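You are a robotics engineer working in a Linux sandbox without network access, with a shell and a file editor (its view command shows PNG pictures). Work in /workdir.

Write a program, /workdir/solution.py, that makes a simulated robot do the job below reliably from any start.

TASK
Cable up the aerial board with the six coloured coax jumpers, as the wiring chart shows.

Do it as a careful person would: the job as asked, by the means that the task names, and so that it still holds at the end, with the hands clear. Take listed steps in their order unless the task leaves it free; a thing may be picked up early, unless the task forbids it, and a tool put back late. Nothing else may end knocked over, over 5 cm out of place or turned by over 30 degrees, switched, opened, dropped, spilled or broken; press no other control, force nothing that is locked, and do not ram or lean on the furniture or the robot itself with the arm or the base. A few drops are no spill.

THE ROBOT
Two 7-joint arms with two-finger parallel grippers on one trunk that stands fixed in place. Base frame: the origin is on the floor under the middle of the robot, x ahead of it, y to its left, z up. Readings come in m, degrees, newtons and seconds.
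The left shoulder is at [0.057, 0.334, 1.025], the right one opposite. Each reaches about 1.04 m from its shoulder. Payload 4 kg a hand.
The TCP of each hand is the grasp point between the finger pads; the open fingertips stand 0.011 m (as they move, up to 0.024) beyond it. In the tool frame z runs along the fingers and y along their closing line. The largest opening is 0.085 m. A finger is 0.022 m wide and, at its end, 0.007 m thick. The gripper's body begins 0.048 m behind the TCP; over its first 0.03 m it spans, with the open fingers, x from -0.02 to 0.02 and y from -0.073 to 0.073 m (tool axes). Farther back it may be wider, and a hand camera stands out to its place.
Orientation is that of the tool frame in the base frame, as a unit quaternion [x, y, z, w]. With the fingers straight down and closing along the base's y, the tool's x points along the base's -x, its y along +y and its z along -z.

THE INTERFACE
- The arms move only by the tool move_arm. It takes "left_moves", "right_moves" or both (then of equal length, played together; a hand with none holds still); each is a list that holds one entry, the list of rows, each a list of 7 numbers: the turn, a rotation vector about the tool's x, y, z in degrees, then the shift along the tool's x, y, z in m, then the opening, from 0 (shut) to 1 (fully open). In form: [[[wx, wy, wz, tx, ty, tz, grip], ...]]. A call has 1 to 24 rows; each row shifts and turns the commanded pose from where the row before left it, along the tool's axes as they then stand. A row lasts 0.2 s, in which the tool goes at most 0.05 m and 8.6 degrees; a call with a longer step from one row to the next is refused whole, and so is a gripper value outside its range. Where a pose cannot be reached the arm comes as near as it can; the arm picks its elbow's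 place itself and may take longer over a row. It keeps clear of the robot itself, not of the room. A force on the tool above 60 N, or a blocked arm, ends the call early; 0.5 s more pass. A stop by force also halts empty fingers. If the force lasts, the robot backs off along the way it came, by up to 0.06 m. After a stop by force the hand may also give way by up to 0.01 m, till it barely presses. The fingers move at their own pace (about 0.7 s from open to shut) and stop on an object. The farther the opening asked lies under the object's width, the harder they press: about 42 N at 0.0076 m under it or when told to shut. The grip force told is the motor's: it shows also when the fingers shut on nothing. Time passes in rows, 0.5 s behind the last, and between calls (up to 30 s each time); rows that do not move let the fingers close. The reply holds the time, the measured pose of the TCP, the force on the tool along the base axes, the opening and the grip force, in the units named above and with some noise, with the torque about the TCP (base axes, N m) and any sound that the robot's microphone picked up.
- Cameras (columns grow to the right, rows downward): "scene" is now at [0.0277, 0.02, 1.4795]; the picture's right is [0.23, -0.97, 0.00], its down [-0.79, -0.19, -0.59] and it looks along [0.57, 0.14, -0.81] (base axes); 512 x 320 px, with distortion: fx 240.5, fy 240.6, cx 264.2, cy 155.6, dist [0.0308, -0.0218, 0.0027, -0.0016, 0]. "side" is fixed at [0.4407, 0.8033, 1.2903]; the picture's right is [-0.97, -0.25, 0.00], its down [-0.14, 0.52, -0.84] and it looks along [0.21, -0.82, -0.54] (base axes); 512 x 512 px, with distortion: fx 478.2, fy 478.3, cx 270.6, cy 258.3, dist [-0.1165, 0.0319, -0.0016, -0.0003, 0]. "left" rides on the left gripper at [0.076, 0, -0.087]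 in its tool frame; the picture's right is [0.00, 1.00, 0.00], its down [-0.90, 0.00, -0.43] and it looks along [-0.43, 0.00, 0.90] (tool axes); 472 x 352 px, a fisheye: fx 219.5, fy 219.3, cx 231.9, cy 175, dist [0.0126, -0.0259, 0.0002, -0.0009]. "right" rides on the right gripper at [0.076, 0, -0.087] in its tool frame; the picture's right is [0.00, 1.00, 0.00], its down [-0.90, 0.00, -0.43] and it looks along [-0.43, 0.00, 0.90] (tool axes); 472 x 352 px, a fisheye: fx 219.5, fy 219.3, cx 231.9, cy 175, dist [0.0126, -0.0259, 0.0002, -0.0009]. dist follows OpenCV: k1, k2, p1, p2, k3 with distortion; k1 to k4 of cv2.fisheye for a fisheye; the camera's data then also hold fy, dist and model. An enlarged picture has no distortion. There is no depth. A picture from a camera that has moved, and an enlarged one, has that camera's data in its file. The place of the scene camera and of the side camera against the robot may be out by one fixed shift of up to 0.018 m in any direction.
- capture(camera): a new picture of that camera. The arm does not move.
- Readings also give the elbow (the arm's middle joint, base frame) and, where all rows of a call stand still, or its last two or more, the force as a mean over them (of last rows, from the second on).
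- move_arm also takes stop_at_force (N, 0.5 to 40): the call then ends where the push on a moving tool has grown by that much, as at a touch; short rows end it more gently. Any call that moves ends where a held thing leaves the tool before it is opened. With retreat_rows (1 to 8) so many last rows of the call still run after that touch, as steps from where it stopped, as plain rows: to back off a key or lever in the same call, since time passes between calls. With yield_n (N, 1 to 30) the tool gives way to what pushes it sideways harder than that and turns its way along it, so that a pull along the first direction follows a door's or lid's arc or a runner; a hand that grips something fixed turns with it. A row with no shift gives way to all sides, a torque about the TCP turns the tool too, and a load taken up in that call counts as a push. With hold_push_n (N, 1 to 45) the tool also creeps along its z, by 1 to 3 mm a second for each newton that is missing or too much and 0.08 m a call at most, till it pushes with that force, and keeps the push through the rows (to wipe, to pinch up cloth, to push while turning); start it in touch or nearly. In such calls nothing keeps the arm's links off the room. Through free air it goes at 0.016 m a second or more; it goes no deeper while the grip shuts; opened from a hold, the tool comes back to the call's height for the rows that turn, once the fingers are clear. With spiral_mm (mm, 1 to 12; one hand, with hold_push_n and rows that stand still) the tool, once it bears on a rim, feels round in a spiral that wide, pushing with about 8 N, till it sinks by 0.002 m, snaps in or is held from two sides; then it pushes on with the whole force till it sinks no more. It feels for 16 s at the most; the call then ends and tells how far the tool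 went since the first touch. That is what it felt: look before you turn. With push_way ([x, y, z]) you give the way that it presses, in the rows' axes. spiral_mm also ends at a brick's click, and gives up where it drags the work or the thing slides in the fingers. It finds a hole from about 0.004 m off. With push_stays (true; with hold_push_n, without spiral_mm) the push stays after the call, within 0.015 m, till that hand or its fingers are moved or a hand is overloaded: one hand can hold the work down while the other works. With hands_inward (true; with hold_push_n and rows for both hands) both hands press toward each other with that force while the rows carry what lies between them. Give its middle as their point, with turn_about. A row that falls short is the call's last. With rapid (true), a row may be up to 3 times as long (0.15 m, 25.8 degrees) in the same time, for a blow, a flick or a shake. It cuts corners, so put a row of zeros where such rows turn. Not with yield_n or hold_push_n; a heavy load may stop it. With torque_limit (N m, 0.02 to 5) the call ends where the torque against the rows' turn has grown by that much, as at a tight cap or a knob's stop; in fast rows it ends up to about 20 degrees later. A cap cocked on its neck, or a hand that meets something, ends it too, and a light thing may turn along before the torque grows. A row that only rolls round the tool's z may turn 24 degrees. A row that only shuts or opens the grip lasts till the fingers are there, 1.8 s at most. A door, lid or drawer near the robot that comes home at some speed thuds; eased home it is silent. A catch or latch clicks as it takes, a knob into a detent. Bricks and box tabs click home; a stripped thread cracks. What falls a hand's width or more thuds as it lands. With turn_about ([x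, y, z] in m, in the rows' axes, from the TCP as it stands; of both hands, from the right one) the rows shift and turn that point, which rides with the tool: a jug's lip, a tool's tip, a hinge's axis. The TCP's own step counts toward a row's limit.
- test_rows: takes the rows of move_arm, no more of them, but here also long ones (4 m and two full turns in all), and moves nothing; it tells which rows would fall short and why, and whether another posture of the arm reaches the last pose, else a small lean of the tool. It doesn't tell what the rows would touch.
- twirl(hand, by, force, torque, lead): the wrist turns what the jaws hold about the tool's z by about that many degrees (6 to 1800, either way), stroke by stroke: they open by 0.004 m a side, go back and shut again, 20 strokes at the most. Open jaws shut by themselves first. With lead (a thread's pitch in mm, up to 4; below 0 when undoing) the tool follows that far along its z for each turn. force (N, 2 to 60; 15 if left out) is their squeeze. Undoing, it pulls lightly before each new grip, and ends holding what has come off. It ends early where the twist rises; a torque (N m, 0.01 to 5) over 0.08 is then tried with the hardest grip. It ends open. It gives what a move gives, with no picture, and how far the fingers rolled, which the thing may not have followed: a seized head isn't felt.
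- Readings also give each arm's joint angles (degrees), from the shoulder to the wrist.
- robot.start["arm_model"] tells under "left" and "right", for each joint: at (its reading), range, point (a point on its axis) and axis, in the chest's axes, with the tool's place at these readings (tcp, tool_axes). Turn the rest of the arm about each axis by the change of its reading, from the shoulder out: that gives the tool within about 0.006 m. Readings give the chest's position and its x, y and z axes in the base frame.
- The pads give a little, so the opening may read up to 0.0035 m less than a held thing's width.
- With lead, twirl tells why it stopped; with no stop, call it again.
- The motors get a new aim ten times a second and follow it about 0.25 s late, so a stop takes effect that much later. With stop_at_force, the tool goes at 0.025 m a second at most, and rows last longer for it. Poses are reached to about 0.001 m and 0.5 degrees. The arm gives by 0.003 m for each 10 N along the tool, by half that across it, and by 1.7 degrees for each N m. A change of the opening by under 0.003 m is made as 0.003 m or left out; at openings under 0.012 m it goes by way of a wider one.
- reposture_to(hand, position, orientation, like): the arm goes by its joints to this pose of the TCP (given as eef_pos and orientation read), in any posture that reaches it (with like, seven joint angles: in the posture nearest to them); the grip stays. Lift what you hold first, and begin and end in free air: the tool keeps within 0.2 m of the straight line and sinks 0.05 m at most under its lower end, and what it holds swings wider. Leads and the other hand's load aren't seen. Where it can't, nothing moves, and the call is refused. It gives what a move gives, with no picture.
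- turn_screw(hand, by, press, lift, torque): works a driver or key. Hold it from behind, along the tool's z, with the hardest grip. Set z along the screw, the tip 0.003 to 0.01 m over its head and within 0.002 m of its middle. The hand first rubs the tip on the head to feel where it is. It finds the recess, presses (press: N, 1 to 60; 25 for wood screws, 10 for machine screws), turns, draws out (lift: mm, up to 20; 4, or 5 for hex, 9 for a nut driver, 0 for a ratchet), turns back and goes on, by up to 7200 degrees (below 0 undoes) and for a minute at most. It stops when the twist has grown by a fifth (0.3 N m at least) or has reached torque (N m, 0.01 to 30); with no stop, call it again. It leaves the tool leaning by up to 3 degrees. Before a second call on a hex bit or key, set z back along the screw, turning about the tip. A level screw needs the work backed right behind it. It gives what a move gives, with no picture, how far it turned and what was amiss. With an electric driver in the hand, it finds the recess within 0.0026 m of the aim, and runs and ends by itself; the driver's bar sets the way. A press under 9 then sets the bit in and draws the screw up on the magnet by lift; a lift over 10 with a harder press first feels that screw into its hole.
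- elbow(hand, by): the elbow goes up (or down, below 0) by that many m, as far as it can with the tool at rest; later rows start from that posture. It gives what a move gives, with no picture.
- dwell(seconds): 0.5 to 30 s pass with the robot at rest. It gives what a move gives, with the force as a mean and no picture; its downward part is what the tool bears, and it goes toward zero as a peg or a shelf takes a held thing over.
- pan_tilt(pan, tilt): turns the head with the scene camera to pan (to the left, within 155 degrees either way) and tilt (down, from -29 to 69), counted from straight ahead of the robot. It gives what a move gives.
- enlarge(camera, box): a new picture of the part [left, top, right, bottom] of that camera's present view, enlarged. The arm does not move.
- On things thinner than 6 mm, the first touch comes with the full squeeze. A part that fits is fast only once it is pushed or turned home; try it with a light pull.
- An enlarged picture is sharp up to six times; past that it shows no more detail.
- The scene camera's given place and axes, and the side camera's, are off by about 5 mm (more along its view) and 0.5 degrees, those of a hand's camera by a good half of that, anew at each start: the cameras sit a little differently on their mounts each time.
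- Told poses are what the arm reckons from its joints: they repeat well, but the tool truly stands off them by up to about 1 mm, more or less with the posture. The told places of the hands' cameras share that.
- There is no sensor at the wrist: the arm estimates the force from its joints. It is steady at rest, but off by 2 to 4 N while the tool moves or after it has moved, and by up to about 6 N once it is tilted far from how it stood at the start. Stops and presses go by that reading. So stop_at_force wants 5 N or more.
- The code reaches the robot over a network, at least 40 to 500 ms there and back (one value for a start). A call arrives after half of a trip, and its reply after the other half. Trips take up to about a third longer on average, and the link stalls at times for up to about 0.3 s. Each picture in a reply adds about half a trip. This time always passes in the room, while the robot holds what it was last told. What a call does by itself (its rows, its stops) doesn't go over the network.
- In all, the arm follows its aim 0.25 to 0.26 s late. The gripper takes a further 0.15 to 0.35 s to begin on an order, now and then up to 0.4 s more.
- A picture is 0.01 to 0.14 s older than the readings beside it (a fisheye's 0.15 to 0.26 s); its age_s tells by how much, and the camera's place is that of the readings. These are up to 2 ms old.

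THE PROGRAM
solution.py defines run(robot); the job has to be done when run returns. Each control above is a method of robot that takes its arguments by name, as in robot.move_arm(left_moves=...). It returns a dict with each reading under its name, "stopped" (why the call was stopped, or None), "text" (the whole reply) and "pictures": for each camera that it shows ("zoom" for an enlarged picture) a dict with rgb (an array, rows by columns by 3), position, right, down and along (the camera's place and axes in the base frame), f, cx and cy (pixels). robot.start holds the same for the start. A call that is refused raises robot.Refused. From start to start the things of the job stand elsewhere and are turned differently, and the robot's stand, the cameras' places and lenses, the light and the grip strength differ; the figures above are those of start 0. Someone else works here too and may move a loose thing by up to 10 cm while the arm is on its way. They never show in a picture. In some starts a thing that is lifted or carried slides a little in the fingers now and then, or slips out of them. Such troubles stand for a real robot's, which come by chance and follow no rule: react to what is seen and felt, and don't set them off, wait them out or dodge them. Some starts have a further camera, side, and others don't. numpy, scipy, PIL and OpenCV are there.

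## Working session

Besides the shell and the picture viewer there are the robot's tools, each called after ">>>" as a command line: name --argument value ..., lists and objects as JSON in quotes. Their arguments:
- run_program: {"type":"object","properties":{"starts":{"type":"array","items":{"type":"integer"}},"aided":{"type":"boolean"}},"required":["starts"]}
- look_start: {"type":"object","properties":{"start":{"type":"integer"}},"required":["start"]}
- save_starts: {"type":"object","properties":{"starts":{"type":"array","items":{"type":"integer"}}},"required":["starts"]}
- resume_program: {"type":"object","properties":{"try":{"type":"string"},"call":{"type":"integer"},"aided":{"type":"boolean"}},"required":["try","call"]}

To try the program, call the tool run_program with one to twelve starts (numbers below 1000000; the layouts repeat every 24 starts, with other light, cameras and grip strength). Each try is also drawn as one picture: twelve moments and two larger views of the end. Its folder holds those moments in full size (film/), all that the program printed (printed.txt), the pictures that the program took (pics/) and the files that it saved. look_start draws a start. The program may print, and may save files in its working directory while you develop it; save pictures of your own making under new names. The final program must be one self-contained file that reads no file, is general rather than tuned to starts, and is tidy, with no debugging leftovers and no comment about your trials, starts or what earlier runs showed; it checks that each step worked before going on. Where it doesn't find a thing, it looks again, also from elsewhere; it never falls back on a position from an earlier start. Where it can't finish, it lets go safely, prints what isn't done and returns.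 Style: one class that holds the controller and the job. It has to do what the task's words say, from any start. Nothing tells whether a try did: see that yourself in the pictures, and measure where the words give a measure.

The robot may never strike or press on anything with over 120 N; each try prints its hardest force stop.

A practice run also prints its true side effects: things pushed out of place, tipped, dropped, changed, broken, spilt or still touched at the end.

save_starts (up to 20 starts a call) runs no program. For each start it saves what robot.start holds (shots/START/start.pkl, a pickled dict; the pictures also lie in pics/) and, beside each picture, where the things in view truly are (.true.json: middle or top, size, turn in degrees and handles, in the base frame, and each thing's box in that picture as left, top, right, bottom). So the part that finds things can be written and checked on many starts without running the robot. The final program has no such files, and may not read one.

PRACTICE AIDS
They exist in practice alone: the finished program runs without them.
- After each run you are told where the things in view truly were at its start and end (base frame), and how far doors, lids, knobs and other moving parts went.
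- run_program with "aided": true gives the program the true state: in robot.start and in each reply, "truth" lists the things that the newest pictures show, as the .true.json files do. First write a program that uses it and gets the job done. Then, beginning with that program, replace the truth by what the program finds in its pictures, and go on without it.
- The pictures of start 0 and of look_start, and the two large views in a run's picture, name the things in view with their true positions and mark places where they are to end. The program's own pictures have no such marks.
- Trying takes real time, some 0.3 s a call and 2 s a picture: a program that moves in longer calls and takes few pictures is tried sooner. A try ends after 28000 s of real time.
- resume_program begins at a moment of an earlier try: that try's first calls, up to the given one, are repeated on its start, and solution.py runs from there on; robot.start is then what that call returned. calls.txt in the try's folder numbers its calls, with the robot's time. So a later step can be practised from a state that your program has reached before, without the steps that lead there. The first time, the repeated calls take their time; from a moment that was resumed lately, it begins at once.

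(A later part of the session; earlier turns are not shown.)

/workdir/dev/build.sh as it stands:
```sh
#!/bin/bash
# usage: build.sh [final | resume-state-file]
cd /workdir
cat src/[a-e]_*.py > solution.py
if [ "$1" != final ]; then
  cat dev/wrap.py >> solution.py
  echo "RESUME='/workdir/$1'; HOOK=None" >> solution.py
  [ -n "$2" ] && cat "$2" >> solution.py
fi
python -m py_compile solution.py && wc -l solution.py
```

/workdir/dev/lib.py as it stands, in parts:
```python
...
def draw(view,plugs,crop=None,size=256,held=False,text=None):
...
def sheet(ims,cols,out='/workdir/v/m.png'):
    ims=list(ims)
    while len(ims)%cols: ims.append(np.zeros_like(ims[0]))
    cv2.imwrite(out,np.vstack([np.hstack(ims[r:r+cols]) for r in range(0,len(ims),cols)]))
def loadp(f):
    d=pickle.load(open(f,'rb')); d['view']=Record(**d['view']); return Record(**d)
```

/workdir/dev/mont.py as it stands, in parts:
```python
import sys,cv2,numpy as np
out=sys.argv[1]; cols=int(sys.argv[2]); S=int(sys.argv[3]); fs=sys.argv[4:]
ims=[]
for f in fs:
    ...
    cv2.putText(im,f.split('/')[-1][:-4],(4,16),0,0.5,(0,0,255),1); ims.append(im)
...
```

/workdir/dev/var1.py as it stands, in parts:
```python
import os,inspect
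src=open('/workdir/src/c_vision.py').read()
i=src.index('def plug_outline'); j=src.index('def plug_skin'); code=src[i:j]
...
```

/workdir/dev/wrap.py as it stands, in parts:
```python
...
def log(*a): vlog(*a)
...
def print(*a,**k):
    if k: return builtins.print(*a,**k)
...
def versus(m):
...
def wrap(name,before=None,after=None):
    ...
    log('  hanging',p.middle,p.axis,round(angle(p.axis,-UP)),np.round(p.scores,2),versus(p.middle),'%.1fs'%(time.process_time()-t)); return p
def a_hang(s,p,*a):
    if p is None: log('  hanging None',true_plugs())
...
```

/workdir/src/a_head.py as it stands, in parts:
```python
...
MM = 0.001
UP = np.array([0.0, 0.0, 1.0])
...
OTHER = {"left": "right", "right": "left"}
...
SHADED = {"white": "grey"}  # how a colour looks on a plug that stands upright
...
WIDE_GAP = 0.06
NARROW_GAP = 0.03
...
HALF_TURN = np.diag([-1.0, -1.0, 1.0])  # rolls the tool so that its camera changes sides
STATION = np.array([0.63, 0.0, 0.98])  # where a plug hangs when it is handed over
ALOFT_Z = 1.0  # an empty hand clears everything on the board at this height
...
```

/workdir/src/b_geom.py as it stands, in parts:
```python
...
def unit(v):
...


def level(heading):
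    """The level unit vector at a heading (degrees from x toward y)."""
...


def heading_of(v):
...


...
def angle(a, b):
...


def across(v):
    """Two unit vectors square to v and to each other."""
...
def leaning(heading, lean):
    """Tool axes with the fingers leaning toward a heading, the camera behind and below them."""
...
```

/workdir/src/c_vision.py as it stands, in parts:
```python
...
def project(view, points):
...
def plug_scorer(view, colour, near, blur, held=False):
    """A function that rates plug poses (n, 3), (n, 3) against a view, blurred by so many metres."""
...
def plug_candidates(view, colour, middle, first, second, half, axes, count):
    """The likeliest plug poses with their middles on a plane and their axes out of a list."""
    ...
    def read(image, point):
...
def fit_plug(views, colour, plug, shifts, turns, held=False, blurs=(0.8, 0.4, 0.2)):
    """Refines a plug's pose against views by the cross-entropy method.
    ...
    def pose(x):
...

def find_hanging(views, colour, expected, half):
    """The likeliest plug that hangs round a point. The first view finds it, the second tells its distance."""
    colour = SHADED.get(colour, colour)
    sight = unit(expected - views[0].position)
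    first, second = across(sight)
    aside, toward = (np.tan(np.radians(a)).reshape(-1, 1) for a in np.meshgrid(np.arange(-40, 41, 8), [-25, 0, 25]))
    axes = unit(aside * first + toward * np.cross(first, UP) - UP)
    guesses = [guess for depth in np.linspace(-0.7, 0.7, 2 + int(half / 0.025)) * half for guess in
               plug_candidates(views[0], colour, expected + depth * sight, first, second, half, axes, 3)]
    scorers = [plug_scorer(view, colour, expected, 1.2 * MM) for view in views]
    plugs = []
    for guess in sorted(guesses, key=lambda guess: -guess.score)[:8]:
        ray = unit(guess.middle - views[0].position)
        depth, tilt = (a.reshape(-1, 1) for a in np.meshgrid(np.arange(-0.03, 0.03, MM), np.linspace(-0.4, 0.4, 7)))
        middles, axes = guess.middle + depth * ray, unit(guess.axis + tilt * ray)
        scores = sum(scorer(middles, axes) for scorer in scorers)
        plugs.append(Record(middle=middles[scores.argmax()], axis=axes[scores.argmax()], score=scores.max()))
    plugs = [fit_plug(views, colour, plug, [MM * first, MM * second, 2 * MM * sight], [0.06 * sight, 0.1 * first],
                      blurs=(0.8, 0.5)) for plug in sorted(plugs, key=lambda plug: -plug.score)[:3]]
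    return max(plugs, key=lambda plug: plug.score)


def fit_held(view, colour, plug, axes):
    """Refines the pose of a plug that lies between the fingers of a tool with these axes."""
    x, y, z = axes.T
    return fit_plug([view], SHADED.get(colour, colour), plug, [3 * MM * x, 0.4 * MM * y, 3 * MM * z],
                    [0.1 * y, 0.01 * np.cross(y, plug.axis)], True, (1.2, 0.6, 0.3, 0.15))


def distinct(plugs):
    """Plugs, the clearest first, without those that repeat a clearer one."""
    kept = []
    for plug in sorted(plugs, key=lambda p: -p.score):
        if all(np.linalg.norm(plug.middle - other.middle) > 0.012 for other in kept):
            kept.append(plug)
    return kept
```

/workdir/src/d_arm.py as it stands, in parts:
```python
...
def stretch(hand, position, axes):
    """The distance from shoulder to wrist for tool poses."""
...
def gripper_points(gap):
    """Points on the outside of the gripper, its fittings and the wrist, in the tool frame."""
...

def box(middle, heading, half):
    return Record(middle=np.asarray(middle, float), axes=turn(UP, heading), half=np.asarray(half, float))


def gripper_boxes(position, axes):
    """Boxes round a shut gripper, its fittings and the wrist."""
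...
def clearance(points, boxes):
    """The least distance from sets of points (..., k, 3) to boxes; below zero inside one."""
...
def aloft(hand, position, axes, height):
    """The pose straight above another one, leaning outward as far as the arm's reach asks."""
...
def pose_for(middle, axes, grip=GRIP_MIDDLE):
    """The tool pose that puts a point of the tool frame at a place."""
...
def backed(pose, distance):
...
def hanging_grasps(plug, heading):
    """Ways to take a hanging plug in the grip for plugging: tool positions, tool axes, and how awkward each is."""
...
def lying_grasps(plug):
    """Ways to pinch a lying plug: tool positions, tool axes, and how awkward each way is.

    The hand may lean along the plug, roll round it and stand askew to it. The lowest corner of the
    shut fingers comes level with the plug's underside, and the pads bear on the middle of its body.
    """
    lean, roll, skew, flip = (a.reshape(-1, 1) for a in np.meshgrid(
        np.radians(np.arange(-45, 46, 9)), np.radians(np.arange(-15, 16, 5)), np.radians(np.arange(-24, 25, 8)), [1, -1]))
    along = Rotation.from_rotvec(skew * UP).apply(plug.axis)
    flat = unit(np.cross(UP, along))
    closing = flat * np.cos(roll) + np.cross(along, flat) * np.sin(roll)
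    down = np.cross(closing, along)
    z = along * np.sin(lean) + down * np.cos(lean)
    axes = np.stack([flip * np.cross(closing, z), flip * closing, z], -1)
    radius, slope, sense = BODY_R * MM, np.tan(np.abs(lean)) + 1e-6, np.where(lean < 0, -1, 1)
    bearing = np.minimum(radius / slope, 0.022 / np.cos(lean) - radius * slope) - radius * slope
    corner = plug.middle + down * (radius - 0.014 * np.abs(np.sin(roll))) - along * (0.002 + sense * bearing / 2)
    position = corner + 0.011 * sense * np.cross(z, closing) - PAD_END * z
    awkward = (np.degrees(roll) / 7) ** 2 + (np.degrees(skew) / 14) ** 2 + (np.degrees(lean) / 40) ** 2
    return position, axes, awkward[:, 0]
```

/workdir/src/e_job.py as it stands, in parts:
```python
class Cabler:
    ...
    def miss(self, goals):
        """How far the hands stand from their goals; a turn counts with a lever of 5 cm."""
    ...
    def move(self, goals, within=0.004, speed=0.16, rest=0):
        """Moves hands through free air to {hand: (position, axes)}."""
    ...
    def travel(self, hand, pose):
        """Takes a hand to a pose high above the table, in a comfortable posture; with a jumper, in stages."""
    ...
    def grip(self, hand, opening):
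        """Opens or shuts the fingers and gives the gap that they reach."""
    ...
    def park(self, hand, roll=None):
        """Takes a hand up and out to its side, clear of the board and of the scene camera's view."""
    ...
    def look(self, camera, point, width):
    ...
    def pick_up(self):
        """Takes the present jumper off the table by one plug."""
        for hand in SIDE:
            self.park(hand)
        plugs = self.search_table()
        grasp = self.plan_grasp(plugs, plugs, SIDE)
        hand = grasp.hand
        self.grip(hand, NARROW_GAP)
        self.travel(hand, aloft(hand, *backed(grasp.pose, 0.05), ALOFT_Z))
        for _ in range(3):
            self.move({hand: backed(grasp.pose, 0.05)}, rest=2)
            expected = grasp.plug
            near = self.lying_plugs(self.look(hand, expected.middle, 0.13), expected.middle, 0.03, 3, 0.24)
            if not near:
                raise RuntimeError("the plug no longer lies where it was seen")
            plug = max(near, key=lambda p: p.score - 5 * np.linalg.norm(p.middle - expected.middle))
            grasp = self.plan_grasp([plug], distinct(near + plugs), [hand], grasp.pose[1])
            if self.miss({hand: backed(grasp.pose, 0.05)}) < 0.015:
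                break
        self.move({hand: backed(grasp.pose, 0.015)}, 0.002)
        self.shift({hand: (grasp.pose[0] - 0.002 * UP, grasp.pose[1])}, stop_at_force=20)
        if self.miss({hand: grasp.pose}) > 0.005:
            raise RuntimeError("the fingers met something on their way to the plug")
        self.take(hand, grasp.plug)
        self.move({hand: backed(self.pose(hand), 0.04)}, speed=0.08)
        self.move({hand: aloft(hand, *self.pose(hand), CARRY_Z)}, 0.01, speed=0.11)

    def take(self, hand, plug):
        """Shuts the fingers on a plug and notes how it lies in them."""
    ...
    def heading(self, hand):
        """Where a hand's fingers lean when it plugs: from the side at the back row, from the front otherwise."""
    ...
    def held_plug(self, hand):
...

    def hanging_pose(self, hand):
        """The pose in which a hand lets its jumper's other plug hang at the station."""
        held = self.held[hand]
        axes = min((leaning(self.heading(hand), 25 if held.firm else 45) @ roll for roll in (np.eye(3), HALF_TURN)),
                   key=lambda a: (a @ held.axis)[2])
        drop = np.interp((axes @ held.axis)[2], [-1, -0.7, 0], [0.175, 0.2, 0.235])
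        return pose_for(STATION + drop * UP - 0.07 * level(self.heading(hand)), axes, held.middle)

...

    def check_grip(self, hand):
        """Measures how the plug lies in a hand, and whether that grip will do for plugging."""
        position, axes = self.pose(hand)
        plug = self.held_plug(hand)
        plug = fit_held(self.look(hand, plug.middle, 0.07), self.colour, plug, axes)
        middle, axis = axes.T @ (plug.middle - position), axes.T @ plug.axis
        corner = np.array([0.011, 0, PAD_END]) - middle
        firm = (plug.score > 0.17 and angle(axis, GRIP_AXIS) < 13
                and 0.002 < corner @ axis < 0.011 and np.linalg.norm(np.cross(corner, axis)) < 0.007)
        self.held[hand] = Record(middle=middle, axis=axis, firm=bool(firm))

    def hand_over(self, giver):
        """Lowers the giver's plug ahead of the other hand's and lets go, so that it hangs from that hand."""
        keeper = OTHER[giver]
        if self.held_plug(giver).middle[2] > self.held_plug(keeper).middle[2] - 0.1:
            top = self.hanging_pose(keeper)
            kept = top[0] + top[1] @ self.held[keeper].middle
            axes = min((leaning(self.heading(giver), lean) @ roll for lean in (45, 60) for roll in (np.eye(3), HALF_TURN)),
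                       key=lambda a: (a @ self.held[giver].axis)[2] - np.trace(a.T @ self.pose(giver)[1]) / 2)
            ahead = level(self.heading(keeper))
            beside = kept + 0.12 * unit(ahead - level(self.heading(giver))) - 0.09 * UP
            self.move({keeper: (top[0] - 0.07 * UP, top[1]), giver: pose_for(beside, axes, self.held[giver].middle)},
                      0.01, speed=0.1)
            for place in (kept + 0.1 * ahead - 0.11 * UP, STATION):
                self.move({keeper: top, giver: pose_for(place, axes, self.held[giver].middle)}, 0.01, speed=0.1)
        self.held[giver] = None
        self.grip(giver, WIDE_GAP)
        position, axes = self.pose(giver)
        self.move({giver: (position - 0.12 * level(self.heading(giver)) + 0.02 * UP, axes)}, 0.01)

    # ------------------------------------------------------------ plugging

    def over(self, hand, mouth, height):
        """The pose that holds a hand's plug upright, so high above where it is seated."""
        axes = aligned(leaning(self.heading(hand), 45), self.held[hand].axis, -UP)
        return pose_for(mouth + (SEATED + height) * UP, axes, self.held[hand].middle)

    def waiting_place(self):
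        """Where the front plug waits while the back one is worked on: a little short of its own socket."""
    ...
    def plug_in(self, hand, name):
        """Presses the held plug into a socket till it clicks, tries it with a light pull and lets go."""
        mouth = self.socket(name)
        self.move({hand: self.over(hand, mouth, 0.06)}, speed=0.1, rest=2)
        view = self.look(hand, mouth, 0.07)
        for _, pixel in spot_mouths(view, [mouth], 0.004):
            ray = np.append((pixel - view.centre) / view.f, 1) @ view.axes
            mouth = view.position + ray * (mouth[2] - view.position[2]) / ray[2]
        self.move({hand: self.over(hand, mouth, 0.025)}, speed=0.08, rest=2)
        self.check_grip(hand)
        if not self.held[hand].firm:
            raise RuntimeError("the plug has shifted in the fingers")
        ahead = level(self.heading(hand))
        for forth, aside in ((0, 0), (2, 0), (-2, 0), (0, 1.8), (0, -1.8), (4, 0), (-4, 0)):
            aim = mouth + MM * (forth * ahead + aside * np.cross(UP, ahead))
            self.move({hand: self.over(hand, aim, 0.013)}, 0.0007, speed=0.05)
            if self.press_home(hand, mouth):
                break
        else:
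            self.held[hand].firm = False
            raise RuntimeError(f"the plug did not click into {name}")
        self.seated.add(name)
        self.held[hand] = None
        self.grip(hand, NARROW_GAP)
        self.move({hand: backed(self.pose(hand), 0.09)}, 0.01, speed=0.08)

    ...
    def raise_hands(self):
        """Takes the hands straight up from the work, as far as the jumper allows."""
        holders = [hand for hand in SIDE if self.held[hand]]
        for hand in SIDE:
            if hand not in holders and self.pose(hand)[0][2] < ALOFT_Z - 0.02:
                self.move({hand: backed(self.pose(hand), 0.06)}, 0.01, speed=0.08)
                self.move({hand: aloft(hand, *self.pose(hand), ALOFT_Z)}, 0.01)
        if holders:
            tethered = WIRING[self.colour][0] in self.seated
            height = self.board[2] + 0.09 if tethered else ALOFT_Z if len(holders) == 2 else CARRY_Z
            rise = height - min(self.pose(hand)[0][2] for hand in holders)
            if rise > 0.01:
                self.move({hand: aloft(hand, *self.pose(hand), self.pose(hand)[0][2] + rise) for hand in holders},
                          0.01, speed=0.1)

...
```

```bash
cd /workdir; cut -c1-170 runs/026_start5/log.txt; python dev/mont.py v/m.png 4 380 runs/026_start5/o_*.jpg
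```

```text
69 147 == step white {'left': False, 'right': True} 0
69 147 hand_over left
70 149    move left 8 [0.6322, 0.1111, 1.0805] [ -6.  33. -12.  72. -40.  69. -90.] [-2.5, 0.1, 2.1] 0.014
70 149    move right 8 [0.556, 0.0006, 1.1093] [ 21.  29. -38.  67.  39.  75. 122.] [2.8, -1.7, -0.2] 0.0135
71 151    move left 5 [0.6571, 0.0185, 1.0606] [  4.  39. -11.  66. -39.  63. -98.] [-2.6, 1.2, 1.1] 0.014
71 151    move right 5 [0.556, 0.0004, 1.1791] [ 24.  30. -38.  53.  38.  86. 128.] [1.3, -1.5, -0.1] 0.0135
72 153    move left 4 [0.6252, 0.0198, 0.9913] [  3.  38. -13.  80. -43.  51. -88.] [-1.1, 0.6, 1.8] 0.014
72 153    move right 4 [0.5574, 0.0001, 1.1788] [ 24.  30. -38.  52.  38.  87. 128.] [1.7, -1.4, 1.1] 0.0135
73 155    move left 3 [0.6255, 0.0198, 0.9915] [  3.  38. -13.  80. -43.  52. -88.] [-1.1, 0.5, 1.7] 0.0605
74 156    move left 4 [0.603, 0.1372, 1.0122] [-10.  33. -13.  85. -44.  61. -79.] [-2.0, 0.2, 1.1] 0.0605
74 156 == step white {'left': None, 'right': True} 0
74 156 take_hanging left
75 158    move left 3 [0.6032, 0.1369, 1.0117] [-10.  33. -13.  85. -43.  61. -79.] [-1.9, 0.0, 1.3] 0.0605
76 159    reposture left [0.604 0.139 1.047] [-10.  31. -12.  82. -43.  65. -83.] [-10.  31. -12.  82. -43.  65. -82.]
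77 160    move left 3 [0.6054, 0.1294, 1.0466] [ -9.  32. -12.  82. -43.  64. -83.] [-1.3, 0.9, 1.4] 0.0605
79 160   hanging [0.5555 0.0482 1.0311] [ 0.4107 -0.4972 -0.7642] 40 [0.19 0.29] err [-58.5  33.2  39.1] tilt 30 0.9s
79 160   hanging None [(array([0.614, 0.015, 0.992]), 30), (array([0.563, 0.001, 1.156]), 15)]
80 164    move left 4 [0.656, 0.1371, 1.0778] [ -7.  37. -10.  66. -40.  73. -91.] [-3.4, 1.1, 0.4] 0.0605
82 164   hanging [0.6051 0.0394 1.0587] [ 0.3227 -0.5009 -0.8031] 37 [0.29 0.21] err [-8.9 24.4 66.7] tilt 30 0.9s
82 164   hanging None [(array([0.614, 0.015, 0.992]), 30), (array([0.563, 0.001, 1.156]), 15)]
83 167    move left 6 [0.556, 0.1191, 1.0174] [-10.  28. -14.  95. -46.  57. -76.] [-2.5, 2.5, 1.4] 0.0605
85 167   hanging [0.6295 0.0283 0.9994] [ 0.3099 -0.6534 -0.6907] 46 [0.31 0.29] err [15.5 13.3  7.4] tilt 30 0.9s
86 172    move left 10 [0.6321, 0.0861, 1.0179] [-19.  57. -28.  71. -55.  76. -40.] [-1.4, 1.1, 1.8] 0.0605
88 172   hanging [0.6135 0.0141 0.9933] [-0.3292  0.3963 -0.8571] 31 [0.55 0.52] err [-0.5 -0.9  1.3] tilt 30 0.5s
89 176    move left 12 [0.6269, 0.039, 1.0466] [  12.   55.   -5.   28.  -28.  102. -103.] [-0.6, -0.6, 3.1] 0.0605
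91 176   hanging [0.6132 0.014  0.9938] [-0.3207  0.4073 -0.8551] 31 [0.56 0.45] err [-0.8 -1.   1.8] tilt 30 0.5s
92 179    move left 6 [0.6178, 0.0191, 1.0134] [  13.   53.   -5.   37.  -27.   95. -101.] [-0.7, 1.6, 1.8] 0.0605
94 179   hanging [0.5993 0.0145 1.0118] [-0.3946 -0.5237 -0.755 ] 41 [0.33 0.25] err [-10.7  11.5  25.8] tilt 30 0.5s
95 184    move left 11 [0.6, 0.0322, 1.0221] [-11.  45. -21.  87. -66.  64. -77.] [-2.1, 1.7, 1.3] 0.0605
97 184   hanging [0.6125 0.0127 0.993 ] [-0.3238  0.3756 -0.8684] 30 [0.39 0.3 ] err [-0.5 -1.3  2. ] tilt 30 0.5s
98 188    move left 11 [0.617, 0.0181, 1.0123] [  13.   53.   -6.   38.  -27.   94. -101.] [0.7, 0.3, 2.2] 0.0605
100 188   hanging [ 0.6002 -0.0192  0.9893] [ 0.0013  0.4868 -0.8735] 29 [0.41 0.41] err [-0.8 -0.2  0.3] tilt 29 0.6s
100 188 Traceback (most recent call last):
  File "solution.py", line 1256, in run
    try: HOOK(C) if HOOK else C.run()
         ~~~~^^^
  File "solution.py", line 1262, in HOOK
    C.colour='white'; C.next_step(); C.next_step()
                                     ~~~~~~~~~~~^^
  File "solution.py", line 1206, in g
    r=f(self,*a,**k)
  File "solution.py", line 1096, in next_step
    self.take_hanging(OTHER[holders[0]])
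    ~~~~~~~~~~~~~~~~~^^^^^^^^^^^^^^^^^^^
  File "solution.py", line 1206, in g
    r=f(self,*a,**k)
  File "solution.py", line 914, in take_hanging
    goal = {hand: backed(self.plan_take(hand, plug), standoff)}
                         ~~~~~~~~~~~~~~^^^^^^^^^^^^
  File "solution.py", line 892, in plan_take
    raise RuntimeError("the plug hangs too close to the other hand")
RuntimeError: the plug hangs too close to the other hand

100 188 end: calls 100 clock 188.0 seated 0
```

View /workdir/v/m.png

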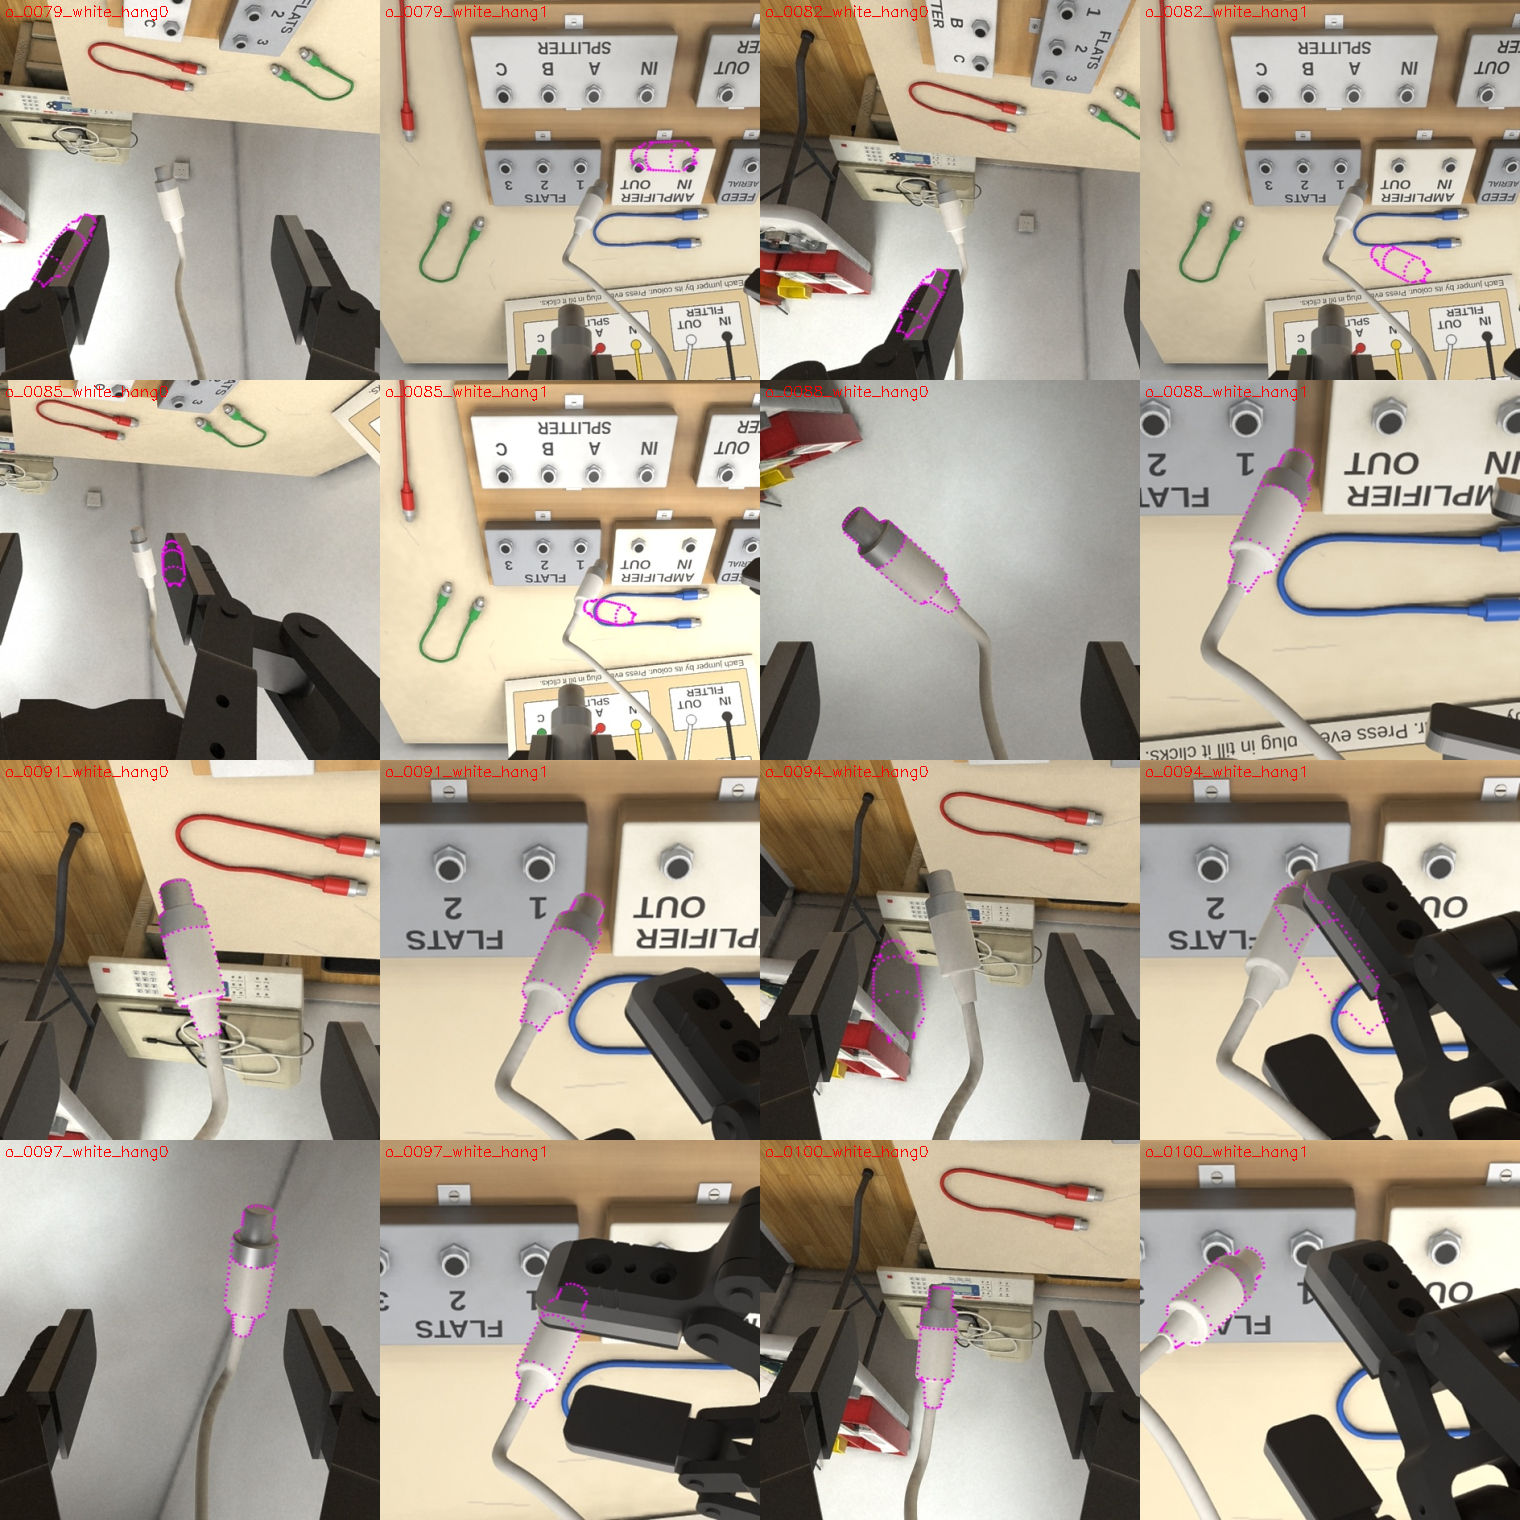

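```bash
cd /workdir; python - <<'EOF'
s=open('src/c_vision.py').read()
i=s.index("def find_hanging("); j=s.index("def fit_held(")
s=s[:i]+'''def find_hanging(views, colour, expected, half):
    """The likeliest plug that hangs round a point. Each view makes guesses, and all views judge them."""
    colour = SHADED.get(colour, colour)
    slants = np.tan(np.radians(list(itertools.product(np.arange(-40, 41, 8), [-25, 0, 25]))))
    slides = np.array(list(itertools.product(np.arange(-half, half, 1.5 * MM), np.linspace(-0.4, 0.4, 7))))
    scorers = [plug_scorer(view, colour, expected, 1.2 * MM) for view in views]
    plugs = []
    for view in views:
        sight = unit(expected - view.position)
        first, second = across(sight)
        axes = unit(slants @ [first, np.cross(first, UP)] - UP)
        guesses = [guess for depth in np.linspace(-0.6, 0.6, 1 + int(half / 0.025)) * half for guess in
                   plug_candidates(view, colour, expected + depth * sight, first, second, half, axes, 6)]
        for guess in guesses:
            guess.middle = view.position + unit(guess.middle - view.position) * np.linalg.norm(expected - view.position)
        for guess in distinct(guesses, 0.004)[:8]:
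            ray = unit(guess.middle - view.position)
            middles, axes = guess.middle + slides[:, :1] * ray, unit(guess.axis + slides[:, 1:] * ray)
            scores = sum(scorer(middles, axes) for scorer in scorers)
            plugs.append(Record(middle=middles[scores.argmax()], axis=axes[scores.argmax()], score=scores.max()))
    plugs = [fit_plug(views, colour, plug, 1.5 * MM * np.eye(3), 0.1 * np.array(across(plug.axis)), blurs=(0.8, 0.5))
             for plug in distinct(plugs, 0.003)[:4]]
    return max(plugs, key=lambda plug: plug.score)


'''+s[j:]
s=s.replace("def distinct(plugs):","def distinct(plugs, apart=0.012):").replace("other.middle) > 0.012 for other in kept","other.middle) > apart for other in kept")
open('src/c_vision.py','w').write(s)
s=open('src/d_arm.py').read()
s=s.replace('''def box(middle, heading, half):''','''def without_fingers(view, position, axes, gap):
    """A hand camera's view with its own fingers painted over in a colour that no jumper has."""
    rgb, points = view.rgb.copy(), gripper_points(gap)[:36]
    for side in (1, -1):
        finger = np.vstack([points[side * points[:, 1] > 0], [[x, side * gap / 2, -0.015] for x in (-0.011, 0.011)]])
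        outline = cv2.convexHull(project(view, position + finger @ axes.T).astype(np.int32))
        cv2.fillConvexPoly(rgb, outline, (110, 20, 110))
    return Record(**{**vars(view), "rgb": rgb})


def box(middle, heading, half):''')
open('src/d_arm.py','w').write(s)
EOF
cat > dev/t_hang.py <<'EOF'
exec(open('/workdir/dev/lib.py').read())
ims=[]
for run in sys.argv[1:]:
  fs=sorted(glob.glob(f'runs/{run}/v_*.pkl'))
  for a,b in zip(fs,fs[1:]):
    A,B=loadp(a),loadp(b)
    if A.camera=='scene' or B.camera!=OTHER[A.camera] or np.abs(A.point-B.point).max()>1e-9: continue
    half=0.085 if np.allclose(A.point,STATION) else 0.02
    V=[without_fingers(A.view,*A.pose[A.camera],0.06),without_fingers(B.view,*B.pose[B.camera],0.014)]
    t=time.time(); p=find_hanging(V,A.colour,A.point,half)
    c,tilt=min(B.truth,key=lambda x:np.linalg.norm(x[0]-p.middle),default=(p.middle,0))
    print(b[-8:-4],A.colour,half,np.round((p.middle-c)*1000,1),round(angle(p.axis,-UP)),tilt,np.round(p.scores,2),'%.1fs'%(time.time()-t))
    ims+=[cv2.resize(draw(v,[p]),(300,300)) for v in V]
sheet(ims[:24],6)
EOF
python dev/t_hang.py 026_start5
```

```text
0079 white 0.085 [-0.9 -1.   1.9] 32 30 [0.46 0.5 ] 1.7s
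0081 white 0.085 [-79.5 -16.6 -11.2] 39 30 [0.25 0.26] 1.6s
0082 white 0.085 [-0.5 -1.   1.7] 31 30 [0.36 0.51] 1.6s
0084 white 0.085 [113.1   9.7  30.5] 39 30 [0.38 0.15] 1.6s
0085 white 0.085 [-0.9 -0.9  1.7] 31 30 [0.42 0.5 ] 1.6s
0088 white 0.02 [-0.5 -0.9  1.3] 31 30 [0.54 0.53] 0.7s
0091 white 0.02 [-0.8 -1.   1.8] 31 30 [0.56 0.44] 0.7s
0094 white 0.02 [-10.8  11.4  25.9] 42 30 [0.33 0.25] 0.7s
0097 white 0.02 [ 2.7 10.4 33.5] 14 30 [0.15 0.38] 0.7s
0100 white 0.02 [-4.3 33.4 20.2] 13 29 [0.32 0.31] 0.7s
```

View /workdir/v/m.png

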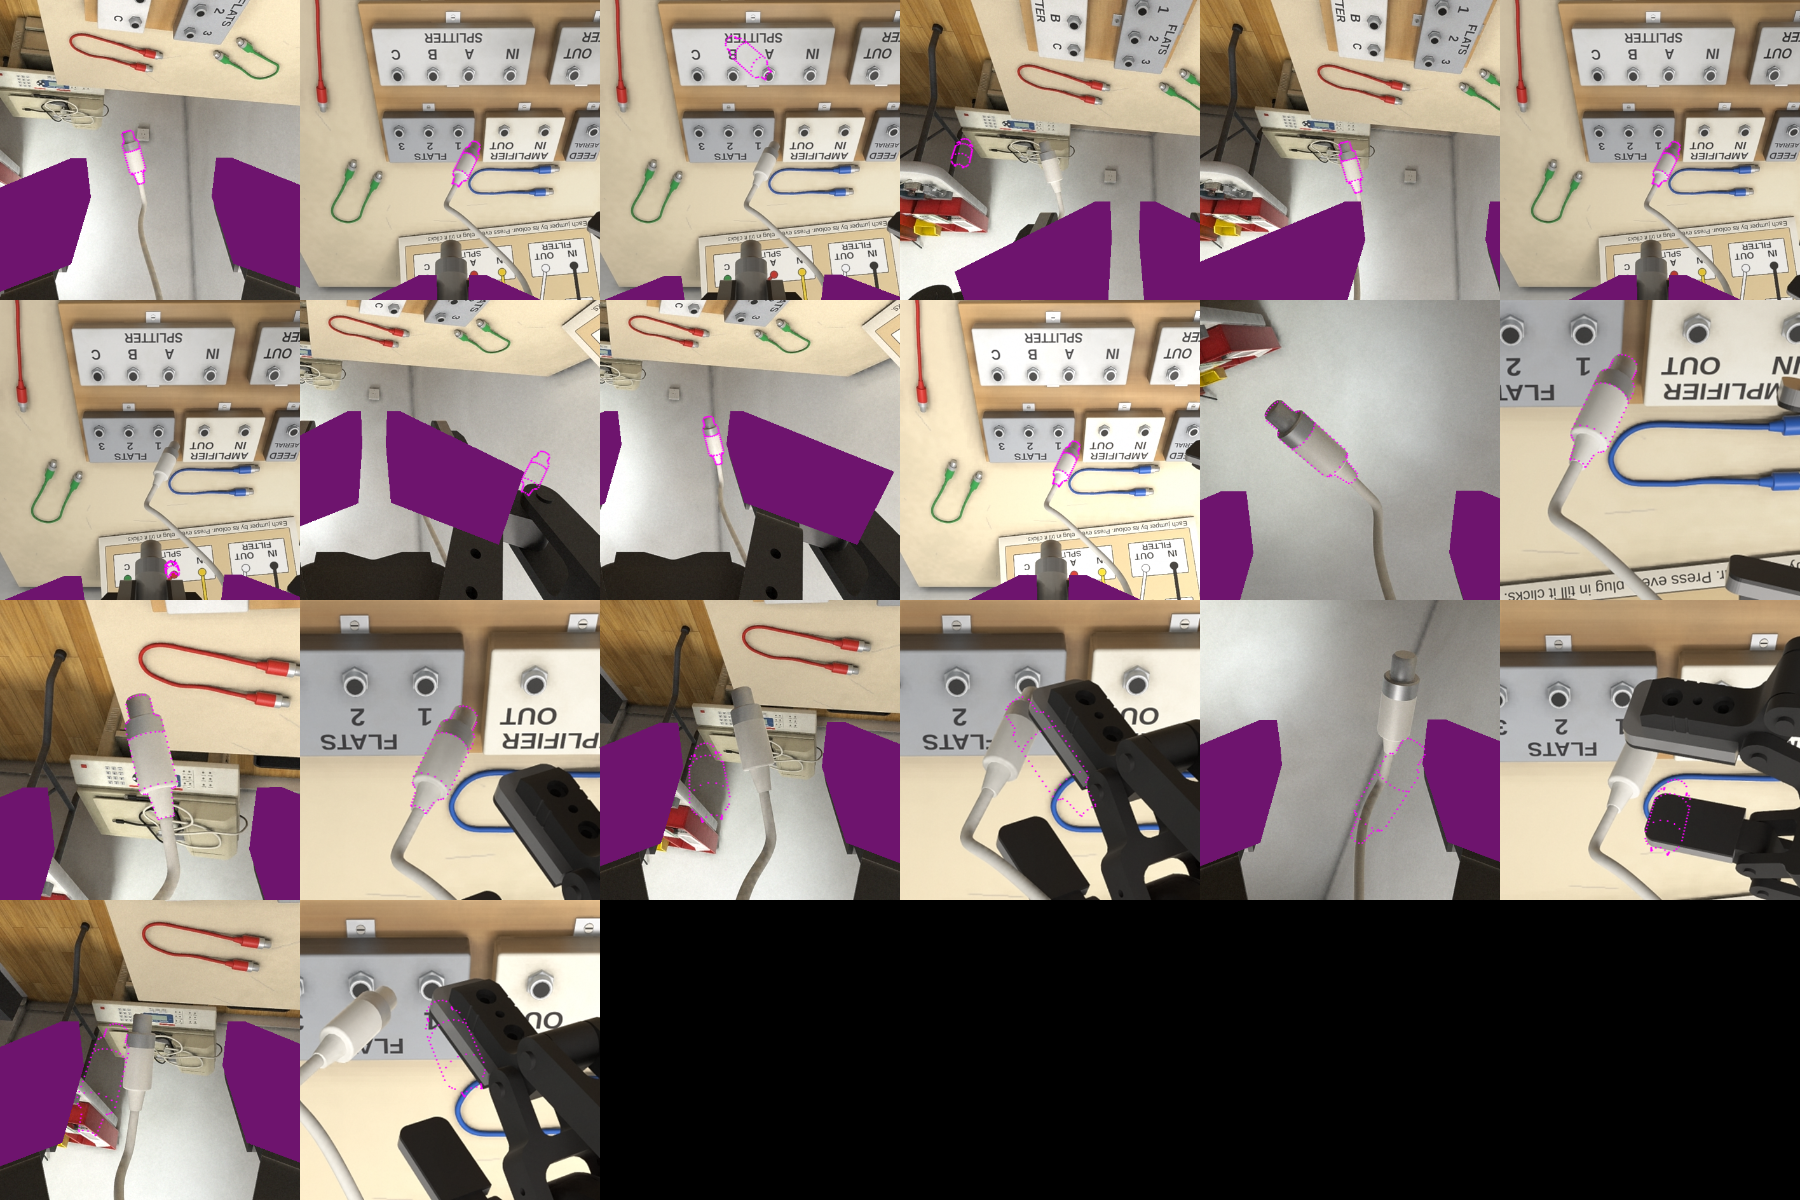

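```bash
cd /workdir; python - <<'EOF'
s=open('src/d_arm.py').read()
s=s.replace("""    awkward = (np.degrees(roll) / 7) ** 2 + (np.degrees(skew) / 14) ** 2 + (np.degrees(lean) / 40) ** 2
""","""    awkward = (np.degrees(roll) / 7) ** 2 + (np.degrees(skew) / 14) ** 2 + ((np.degrees(lean) - 12) / 35) ** 2 + flip + 1
""")
s=s.replace("""    shut fingers comes level with the plug's underside, and the pads bear on the middle of its body.
""","""    shut fingers comes level with the plug's underside, and the pads bear on the middle of its body.
    It is best to have the camera on the side of the tip.
""")
open('src/d_arm.py','w').write(s)

s=open('src/e_job.py').read()
i=s.index("    def hanging_pose("); j=s.index("    def check_grip(")
s=s[:i]+'''    def tip_down(self, hand, lean):
        """The axes of a hand that leans along its heading, rolled so that its plug points down rather than up."""
        return leaning(self.heading(hand), lean) @ (HALF_TURN if self.held[hand].axis[0] < 0 else np.eye(3))

    def hanging_pose(self, hand):
        """The pose in which a hand lets its jumper's other plug hang at the station."""
        held = self.held[hand]
        axes = self.tip_down(hand, 35 if held.axis[0] > 0 else 45)
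        drop = np.interp((axes @ held.axis)[2], [-1, -0.7, 0], [0.175, 0.2, 0.235])
        return pose_for(STATION + drop * UP - 0.07 * level(self.heading(hand)), axes, held.middle)

    def hanging_plug(self, hand, expected, half):
        """The plug that hangs round a point, or None. The holder's camera helps if it is on the underside."""
        cameras = [hand, OTHER[hand]] if self.held[OTHER[hand]].axis[0] > 0 else [hand]
        views = [without_fingers(self.look(camera, expected, 2 * half + 0.06), *self.pose(camera),
                                 self.now[camera + "_finger_gap"]) for camera in cameras]
        plug = find_hanging(views, self.colour, expected, half)
        return plug if plug.score > 0.28 else None

    def plan_take(self, hand, plug):
        """The pose in which a hand takes a hanging plug, clear of the hand that holds the jumper."""
        positions, axes, awkward = hanging_grasps(plug, self.heading(hand))
        points = positions[:, None] + gripper_points(WIDE_GAP) @ axes.transpose(0, 2, 1)
        way = points[:, None] - np.array([0, 0.025, 0.05])[:, None, None] * axes[:, None, None, :, 2]
        room = clearance(way, gripper_boxes(*self.pose(OTHER[hand]))).min(1)
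        reach = stretch(hand, positions, axes)
        change = np.degrees(Rotation.from_matrix(self.pose(hand)[1].T @ axes).magnitude())
        costs = (awkward + change / 8 + (np.maximum(0.03 - room, 0) + np.maximum(reach - 0.70, 0)) / 0.003
                 + np.where((room > 0.012) & (reach < 0.725), 0, np.inf))
        if np.isinf(costs.min()):
            raise RuntimeError("the plug hangs too close to the other hand")
        return positions[costs.argmin()], axes[costs.argmin()]

    def take_hanging(self, hand):
        """Takes the plug that hangs from the other hand, in the grip for plugging."""
        holder = OTHER[hand]
        pose = self.hanging_pose(holder)
        if self.miss({holder: pose}) > 0.05:
            self.park(hand)
            self.travel(holder, pose)
        upright, ahead = leaning(self.heading(hand), 45), level(self.heading(hand))
        self.grip(hand, WIDE_GAP)
        self.travel(hand, pose_for(STATION - 0.13 * ahead + 0.05 * UP, upright))
        for aside, up in ((0, 0.05), (0.05, 0.08), (-0.05, 0.02), (0, -0.02)):
            self.move({hand: pose_for(STATION - 0.12 * ahead + aside * upright[:, 1] + up * UP, upright)}, rest=2)
            plug = self.hanging_plug(hand, STATION, 0.085)
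            if plug:
                break
        else:
            raise RuntimeError("the hanging plug was not found")
        for _ in range(4):
            self.move({hand: backed(self.plan_take(hand, plug), 0.05)}, 0.006, speed=0.12, rest=2)
            before, plug = plug, self.hanging_plug(hand, plug.middle, 0.035)
            if plug is None:
                raise RuntimeError("the hanging plug was lost from sight")
            if np.linalg.norm(plug.middle - before.middle) < 0.006 and angle(plug.axis, before.axis) < 10:
                break
        axes = self.pose(hand)[1]
        for _ in range(3):
            self.move({hand: pose_for(plug.middle, axes)}, 0.002, speed=0.05, rest=2)
            before, plug = plug, follow_plug(self.look(hand, plug.middle, 0.09), self.colour, plug)
            if np.linalg.norm(plug.middle - before.middle) < 0.003:
                break
        self.take(hand, plug)
        self.check_grip(hand)

'''+s[j:]
i=s.index("    def hand_over("); j=s.index("    # ------------------------------------------------------------ plugging")
s=s[:i]+'''    def hand_over(self, giver):
        """Lowers the giver's plug ahead of the other hand's, upright, and leaves it hanging from that hand."""
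        keeper = OTHER[giver]
        top, ahead = self.hanging_pose(keeper), level(self.heading(keeper))
        kept = top[0] + top[1] @ self.held[keeper].middle
        axes = self.tip_down(giver, np.clip(angle(self.held[giver].axis, UP), 35, 60))
        way = [(0.07, kept + 0.12 * unit(ahead - level(self.heading(giver))) - 0.09 * UP),
               (0.0, kept + 0.1 * ahead - 0.11 * UP), (0.0, STATION)]
        below = self.held_plug(giver).middle[2] < self.held_plug(keeper).middle[2] - 0.1
        for lower, place in way[2 * below:]:
            self.move({keeper: (top[0] - lower * UP, top[1]), giver: pose_for(place, axes, self.held[giver].middle)},
                      0.01, speed=0.1)
        self.held[giver] = None
        self.grip(giver, WIDE_GAP)
        self.move({giver: (self.pose(giver)[0] - 0.12 * level(self.heading(giver)) + 0.02 * UP, axes)}, 0.01)

'''+s[j:]
s=s.replace("((0, 0), (2, 0), (-2, 0), (0, 1.8), (0, -1.8), (4, 0), (-4, 0))","((0, 0), (-2.2, 0), (2.2, 0), (-4.4, 0), (4.4, 0), (0, 2), (0, -2))")
s=s.replace('''        self.grip(hand, NARROW_GAP)
        self.move({hand: backed(self.pose(hand), 0.09)}, 0.01, speed=0.08)

''','''        self.grip(hand, NARROW_GAP)
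        self.withdraw(hand)

    def withdraw(self, hand):
        """Draws an empty hand back along its fingers, and then level till no cable can lean on it."""
        position, axes = backed(self.pose(hand), 0.06)
        self.move({hand: (position, axes)}, 0.01, speed=0.08)
        if axes[2, 2] > -0.9:
            self.move({hand: (position - 0.11 * level(heading_of(axes[:, 2])), axes)}, 0.02, speed=0.12)

''')
s=s.replace('''            if hand not in holders and self.pose(hand)[0][2] < ALOFT_Z - 0.02:
                self.move({hand: backed(self.pose(hand), 0.06)}, 0.01, speed=0.08)
                self.move({hand: aloft(hand, *self.pose(hand), ALOFT_Z)}, 0.01)
''','''            if hand not in holders:
                if np.linalg.norm(self.pose(hand)[0][:2] - STATION[:2]) < 0.12:
                    self.withdraw(hand)
                self.move({hand: aloft(hand, *self.pose(hand), ALOFT_Z)}, 0.01)
''')
open('src/e_job.py','w').write(s)

s=open('src/c_vision.py').read()
s=s.replace('''def fit_held(''','''def follow_plug(view, colour, plug):
    """A hanging plug's pose, brought up to date across the line of sight; the old one if it doesn't show."""
    sight = unit(plug.middle - view.position)
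    seen = fit_plug([view], SHADED.get(colour, colour), plug, 3 * MM * np.array(across(sight)), 0.05 * sight,
                    blurs=(1.2, 0.6))
    return seen if seen.score > 0.25 else plug


def fit_held(''')
open('src/c_vision.py','w').write(s)
s=open('dev/wrap.py').read()
s=s.replace("def a_hang(","""_fp=follow_plug
def follow_plug(view,colour,plug):
    p=_fp(view,colour,plug); log('  follow',np.round((p.middle-plug.middle)*1000,1),'%.2f'%LASTFIT[0].score,versus(p.middle)); return p
def a_hang(""")
open('dev/wrap.py','w').write(s)
EOF
dev/build.sh
```

```text
1299 solution.py
```

>>> run_program --starts '[5,6]' --aided true

```text
start 5: the program ran to its end; ended at 197 s after 110 calls; force stops 0; side effects: white jumper b is still touched; picture: runs/027_start5/film.png
truly, at the start (base frame, m): black coax jumper middle [0.584, 0.357, 0.743]; black coax plug middle [0.672, 0.365, 0.747], turned -77.0 degrees; black coax plug middle [0.664, 0.318, 0.747], turned 77.0 degrees; white coax jumper middle [0.841, 0.095, 0.743]; white coax plug middle [0.869, 0.011, 0.747], turned 92.0 degrees; white coax plug middle [0.821, 0.008, 0.747], turned 2.0 degrees; yellow coax jumper middle [0.848, 0.33, 0.743]; yellow coax plug middle [0.768, 0.289, 0.747], turned -81.0 degrees; yellow coax plug middle [0.759, 0.336, 0.747], turned -80.0 degrees; red coax jumper middle [0.58, -0.193, 0.743]; red coax plug middle [0.669, -0.187, 0.747], turned -100.0 degrees; red coax plug middle [0.659, -0.234, 0.747], turned -101.0 degrees; blue coax jumper middle [0.854, 0.101, 0.744]; blue coax plug middle [0.803, 0.174, 0.747], turned -78.0 degrees; blue coax plug middle [0.848, 0.19, 0.747], turned -161.0 degrees; green coax jumper middle [0.886,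 -0.197, 0.743]
truly, at the end (base frame, m): black coax jumper middle [0.584, 0.357, 0.743]; black coax plug middle [0.672, 0.365, 0.747], turned -77.0 degrees; black coax plug middle [0.664, 0.318, 0.747], turned 77.0 degrees; white coax jumper middle [0.611, 0.02, 1.123]; white coax plug middle [0.604, 0.01, 0.996], turned 162.0 degrees; white coax plug middle [0.562, -0.001, 1.156], turned 76.0 degrees; yellow coax jumper middle [0.848, 0.33, 0.743]; yellow coax plug middle [0.768, 0.289, 0.747], turned -81.0 degrees; yellow coax plug middle [0.759, 0.336, 0.747], turned -80.0 degrees; red coax jumper middle [0.58, -0.193, 0.743]; red coax plug middle [0.669, -0.187, 0.747], turned -100.0 degrees; red coax plug middle [0.659, -0.234, 0.747], turned -101.0 degrees; blue coax jumper middle [0.824, 0.101, 0.743]; blue coax plug middle [0.793, 0.186, 0.747], turned -177.0 degrees; blue coax plug middle [0.848, 0.188, 0.747], turned 178.0 degrees; green coax jumper middle [0.886, -0.197, 0.743]
TROUBLE call 88 white jumper: the fingers did not shut on the plug
TROUBLE call 94 white jumper: a hand fell short of its goal
TROUBLE call 99 white jumper: a hand fell short of its goal
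TROUBLE call 104 white jumper: a hand fell short of its goal
TROUBLE call 109 white jumper: a hand fell short of its goal
end: calls 110 clock 196.1 seated 0

start 6: the program ran to its end; ended at 908 s after 621 calls; force stops 0; side effects: none; picture: runs/027_start6/film.png
truly, at the start (base frame, m): black coax jumper middle [0.496, 0.251, 0.743]; black coax plug middle [0.572, 0.297, 0.747], turned 107.0 degrees; black coax plug middle [0.585, 0.251, 0.747], turned -74.0 degrees; white coax jumper middle [0.85, 0.001, 0.743]; white coax plug middle [0.84, -0.088, 0.747], turned 164.0 degrees; white coax plug middle [0.795, -0.07, 0.747], turned -24.0 degrees; yellow coax jumper middle [0.816, 0.28, 0.743]; yellow coax plug middle [0.738, 0.237, 0.747], turned -79.0 degrees; yellow coax plug middle [0.727, 0.283, 0.747], turned -79.0 degrees; red coax jumper middle [0.572, -0.228, 0.743]; red coax plug middle [0.659, -0.21, 0.747], turned -92.0 degrees; red coax plug middle [0.656, -0.258, 0.747], turned -93.0 degrees; blue coax jumper middle [0.852, 0.108, 0.743]; blue coax plug middle [0.788, 0.166, 0.747], turned 29.0 degrees; blue coax plug middle [0.825, 0.197, 0.747], turned 32.0 degrees; green coax jumper middle [0.851, -0.248, 0.743]
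truly, at the end (base frame, m): black coax jumper middle [0.629, 0.12, 0.872]; black coax plug middle [0.584, 0.147, 0.803], turned 45.0 degrees; black coax plug middle [0.663, 0.152, 0.803], turned -152.0 degrees; white coax jumper middle [0.632, 0.052, 0.832]; white coax plug middle [0.587, 0.095, 0.803], turned 108.0 degrees; white coax plug middle [0.667, 0.08, 0.803], turned -139.0 degrees; yellow coax jumper middle [0.632, 0.051, 0.868]; yellow coax plug middle [0.592, 0.014, 0.803], turned -135.0 degrees; yellow coax plug middle [0.671, 0.02, 0.803], turned -121.0 degrees; red coax jumper middle [0.632, -0.1, 0.882]; red coax plug middle [0.595, -0.04, 0.803], turned -134.0 degrees; red coax plug middle [0.679, -0.137, 0.803], turned -140.0 degrees; blue coax jumper middle [0.633, -0.031, 0.836]; blue coax plug middle [0.674, -0.048, 0.803], turned 145.0 degrees; blue coax plug middle [0.597, -0.086, 0.803], turned -102.0 degrees; green coax jumper middle [0.632, -0.081, 0.866]
TROUBLE call 96 white jumper: the fingers did not shut on the plug
end: calls 621 clock 908.4 seated 12
```

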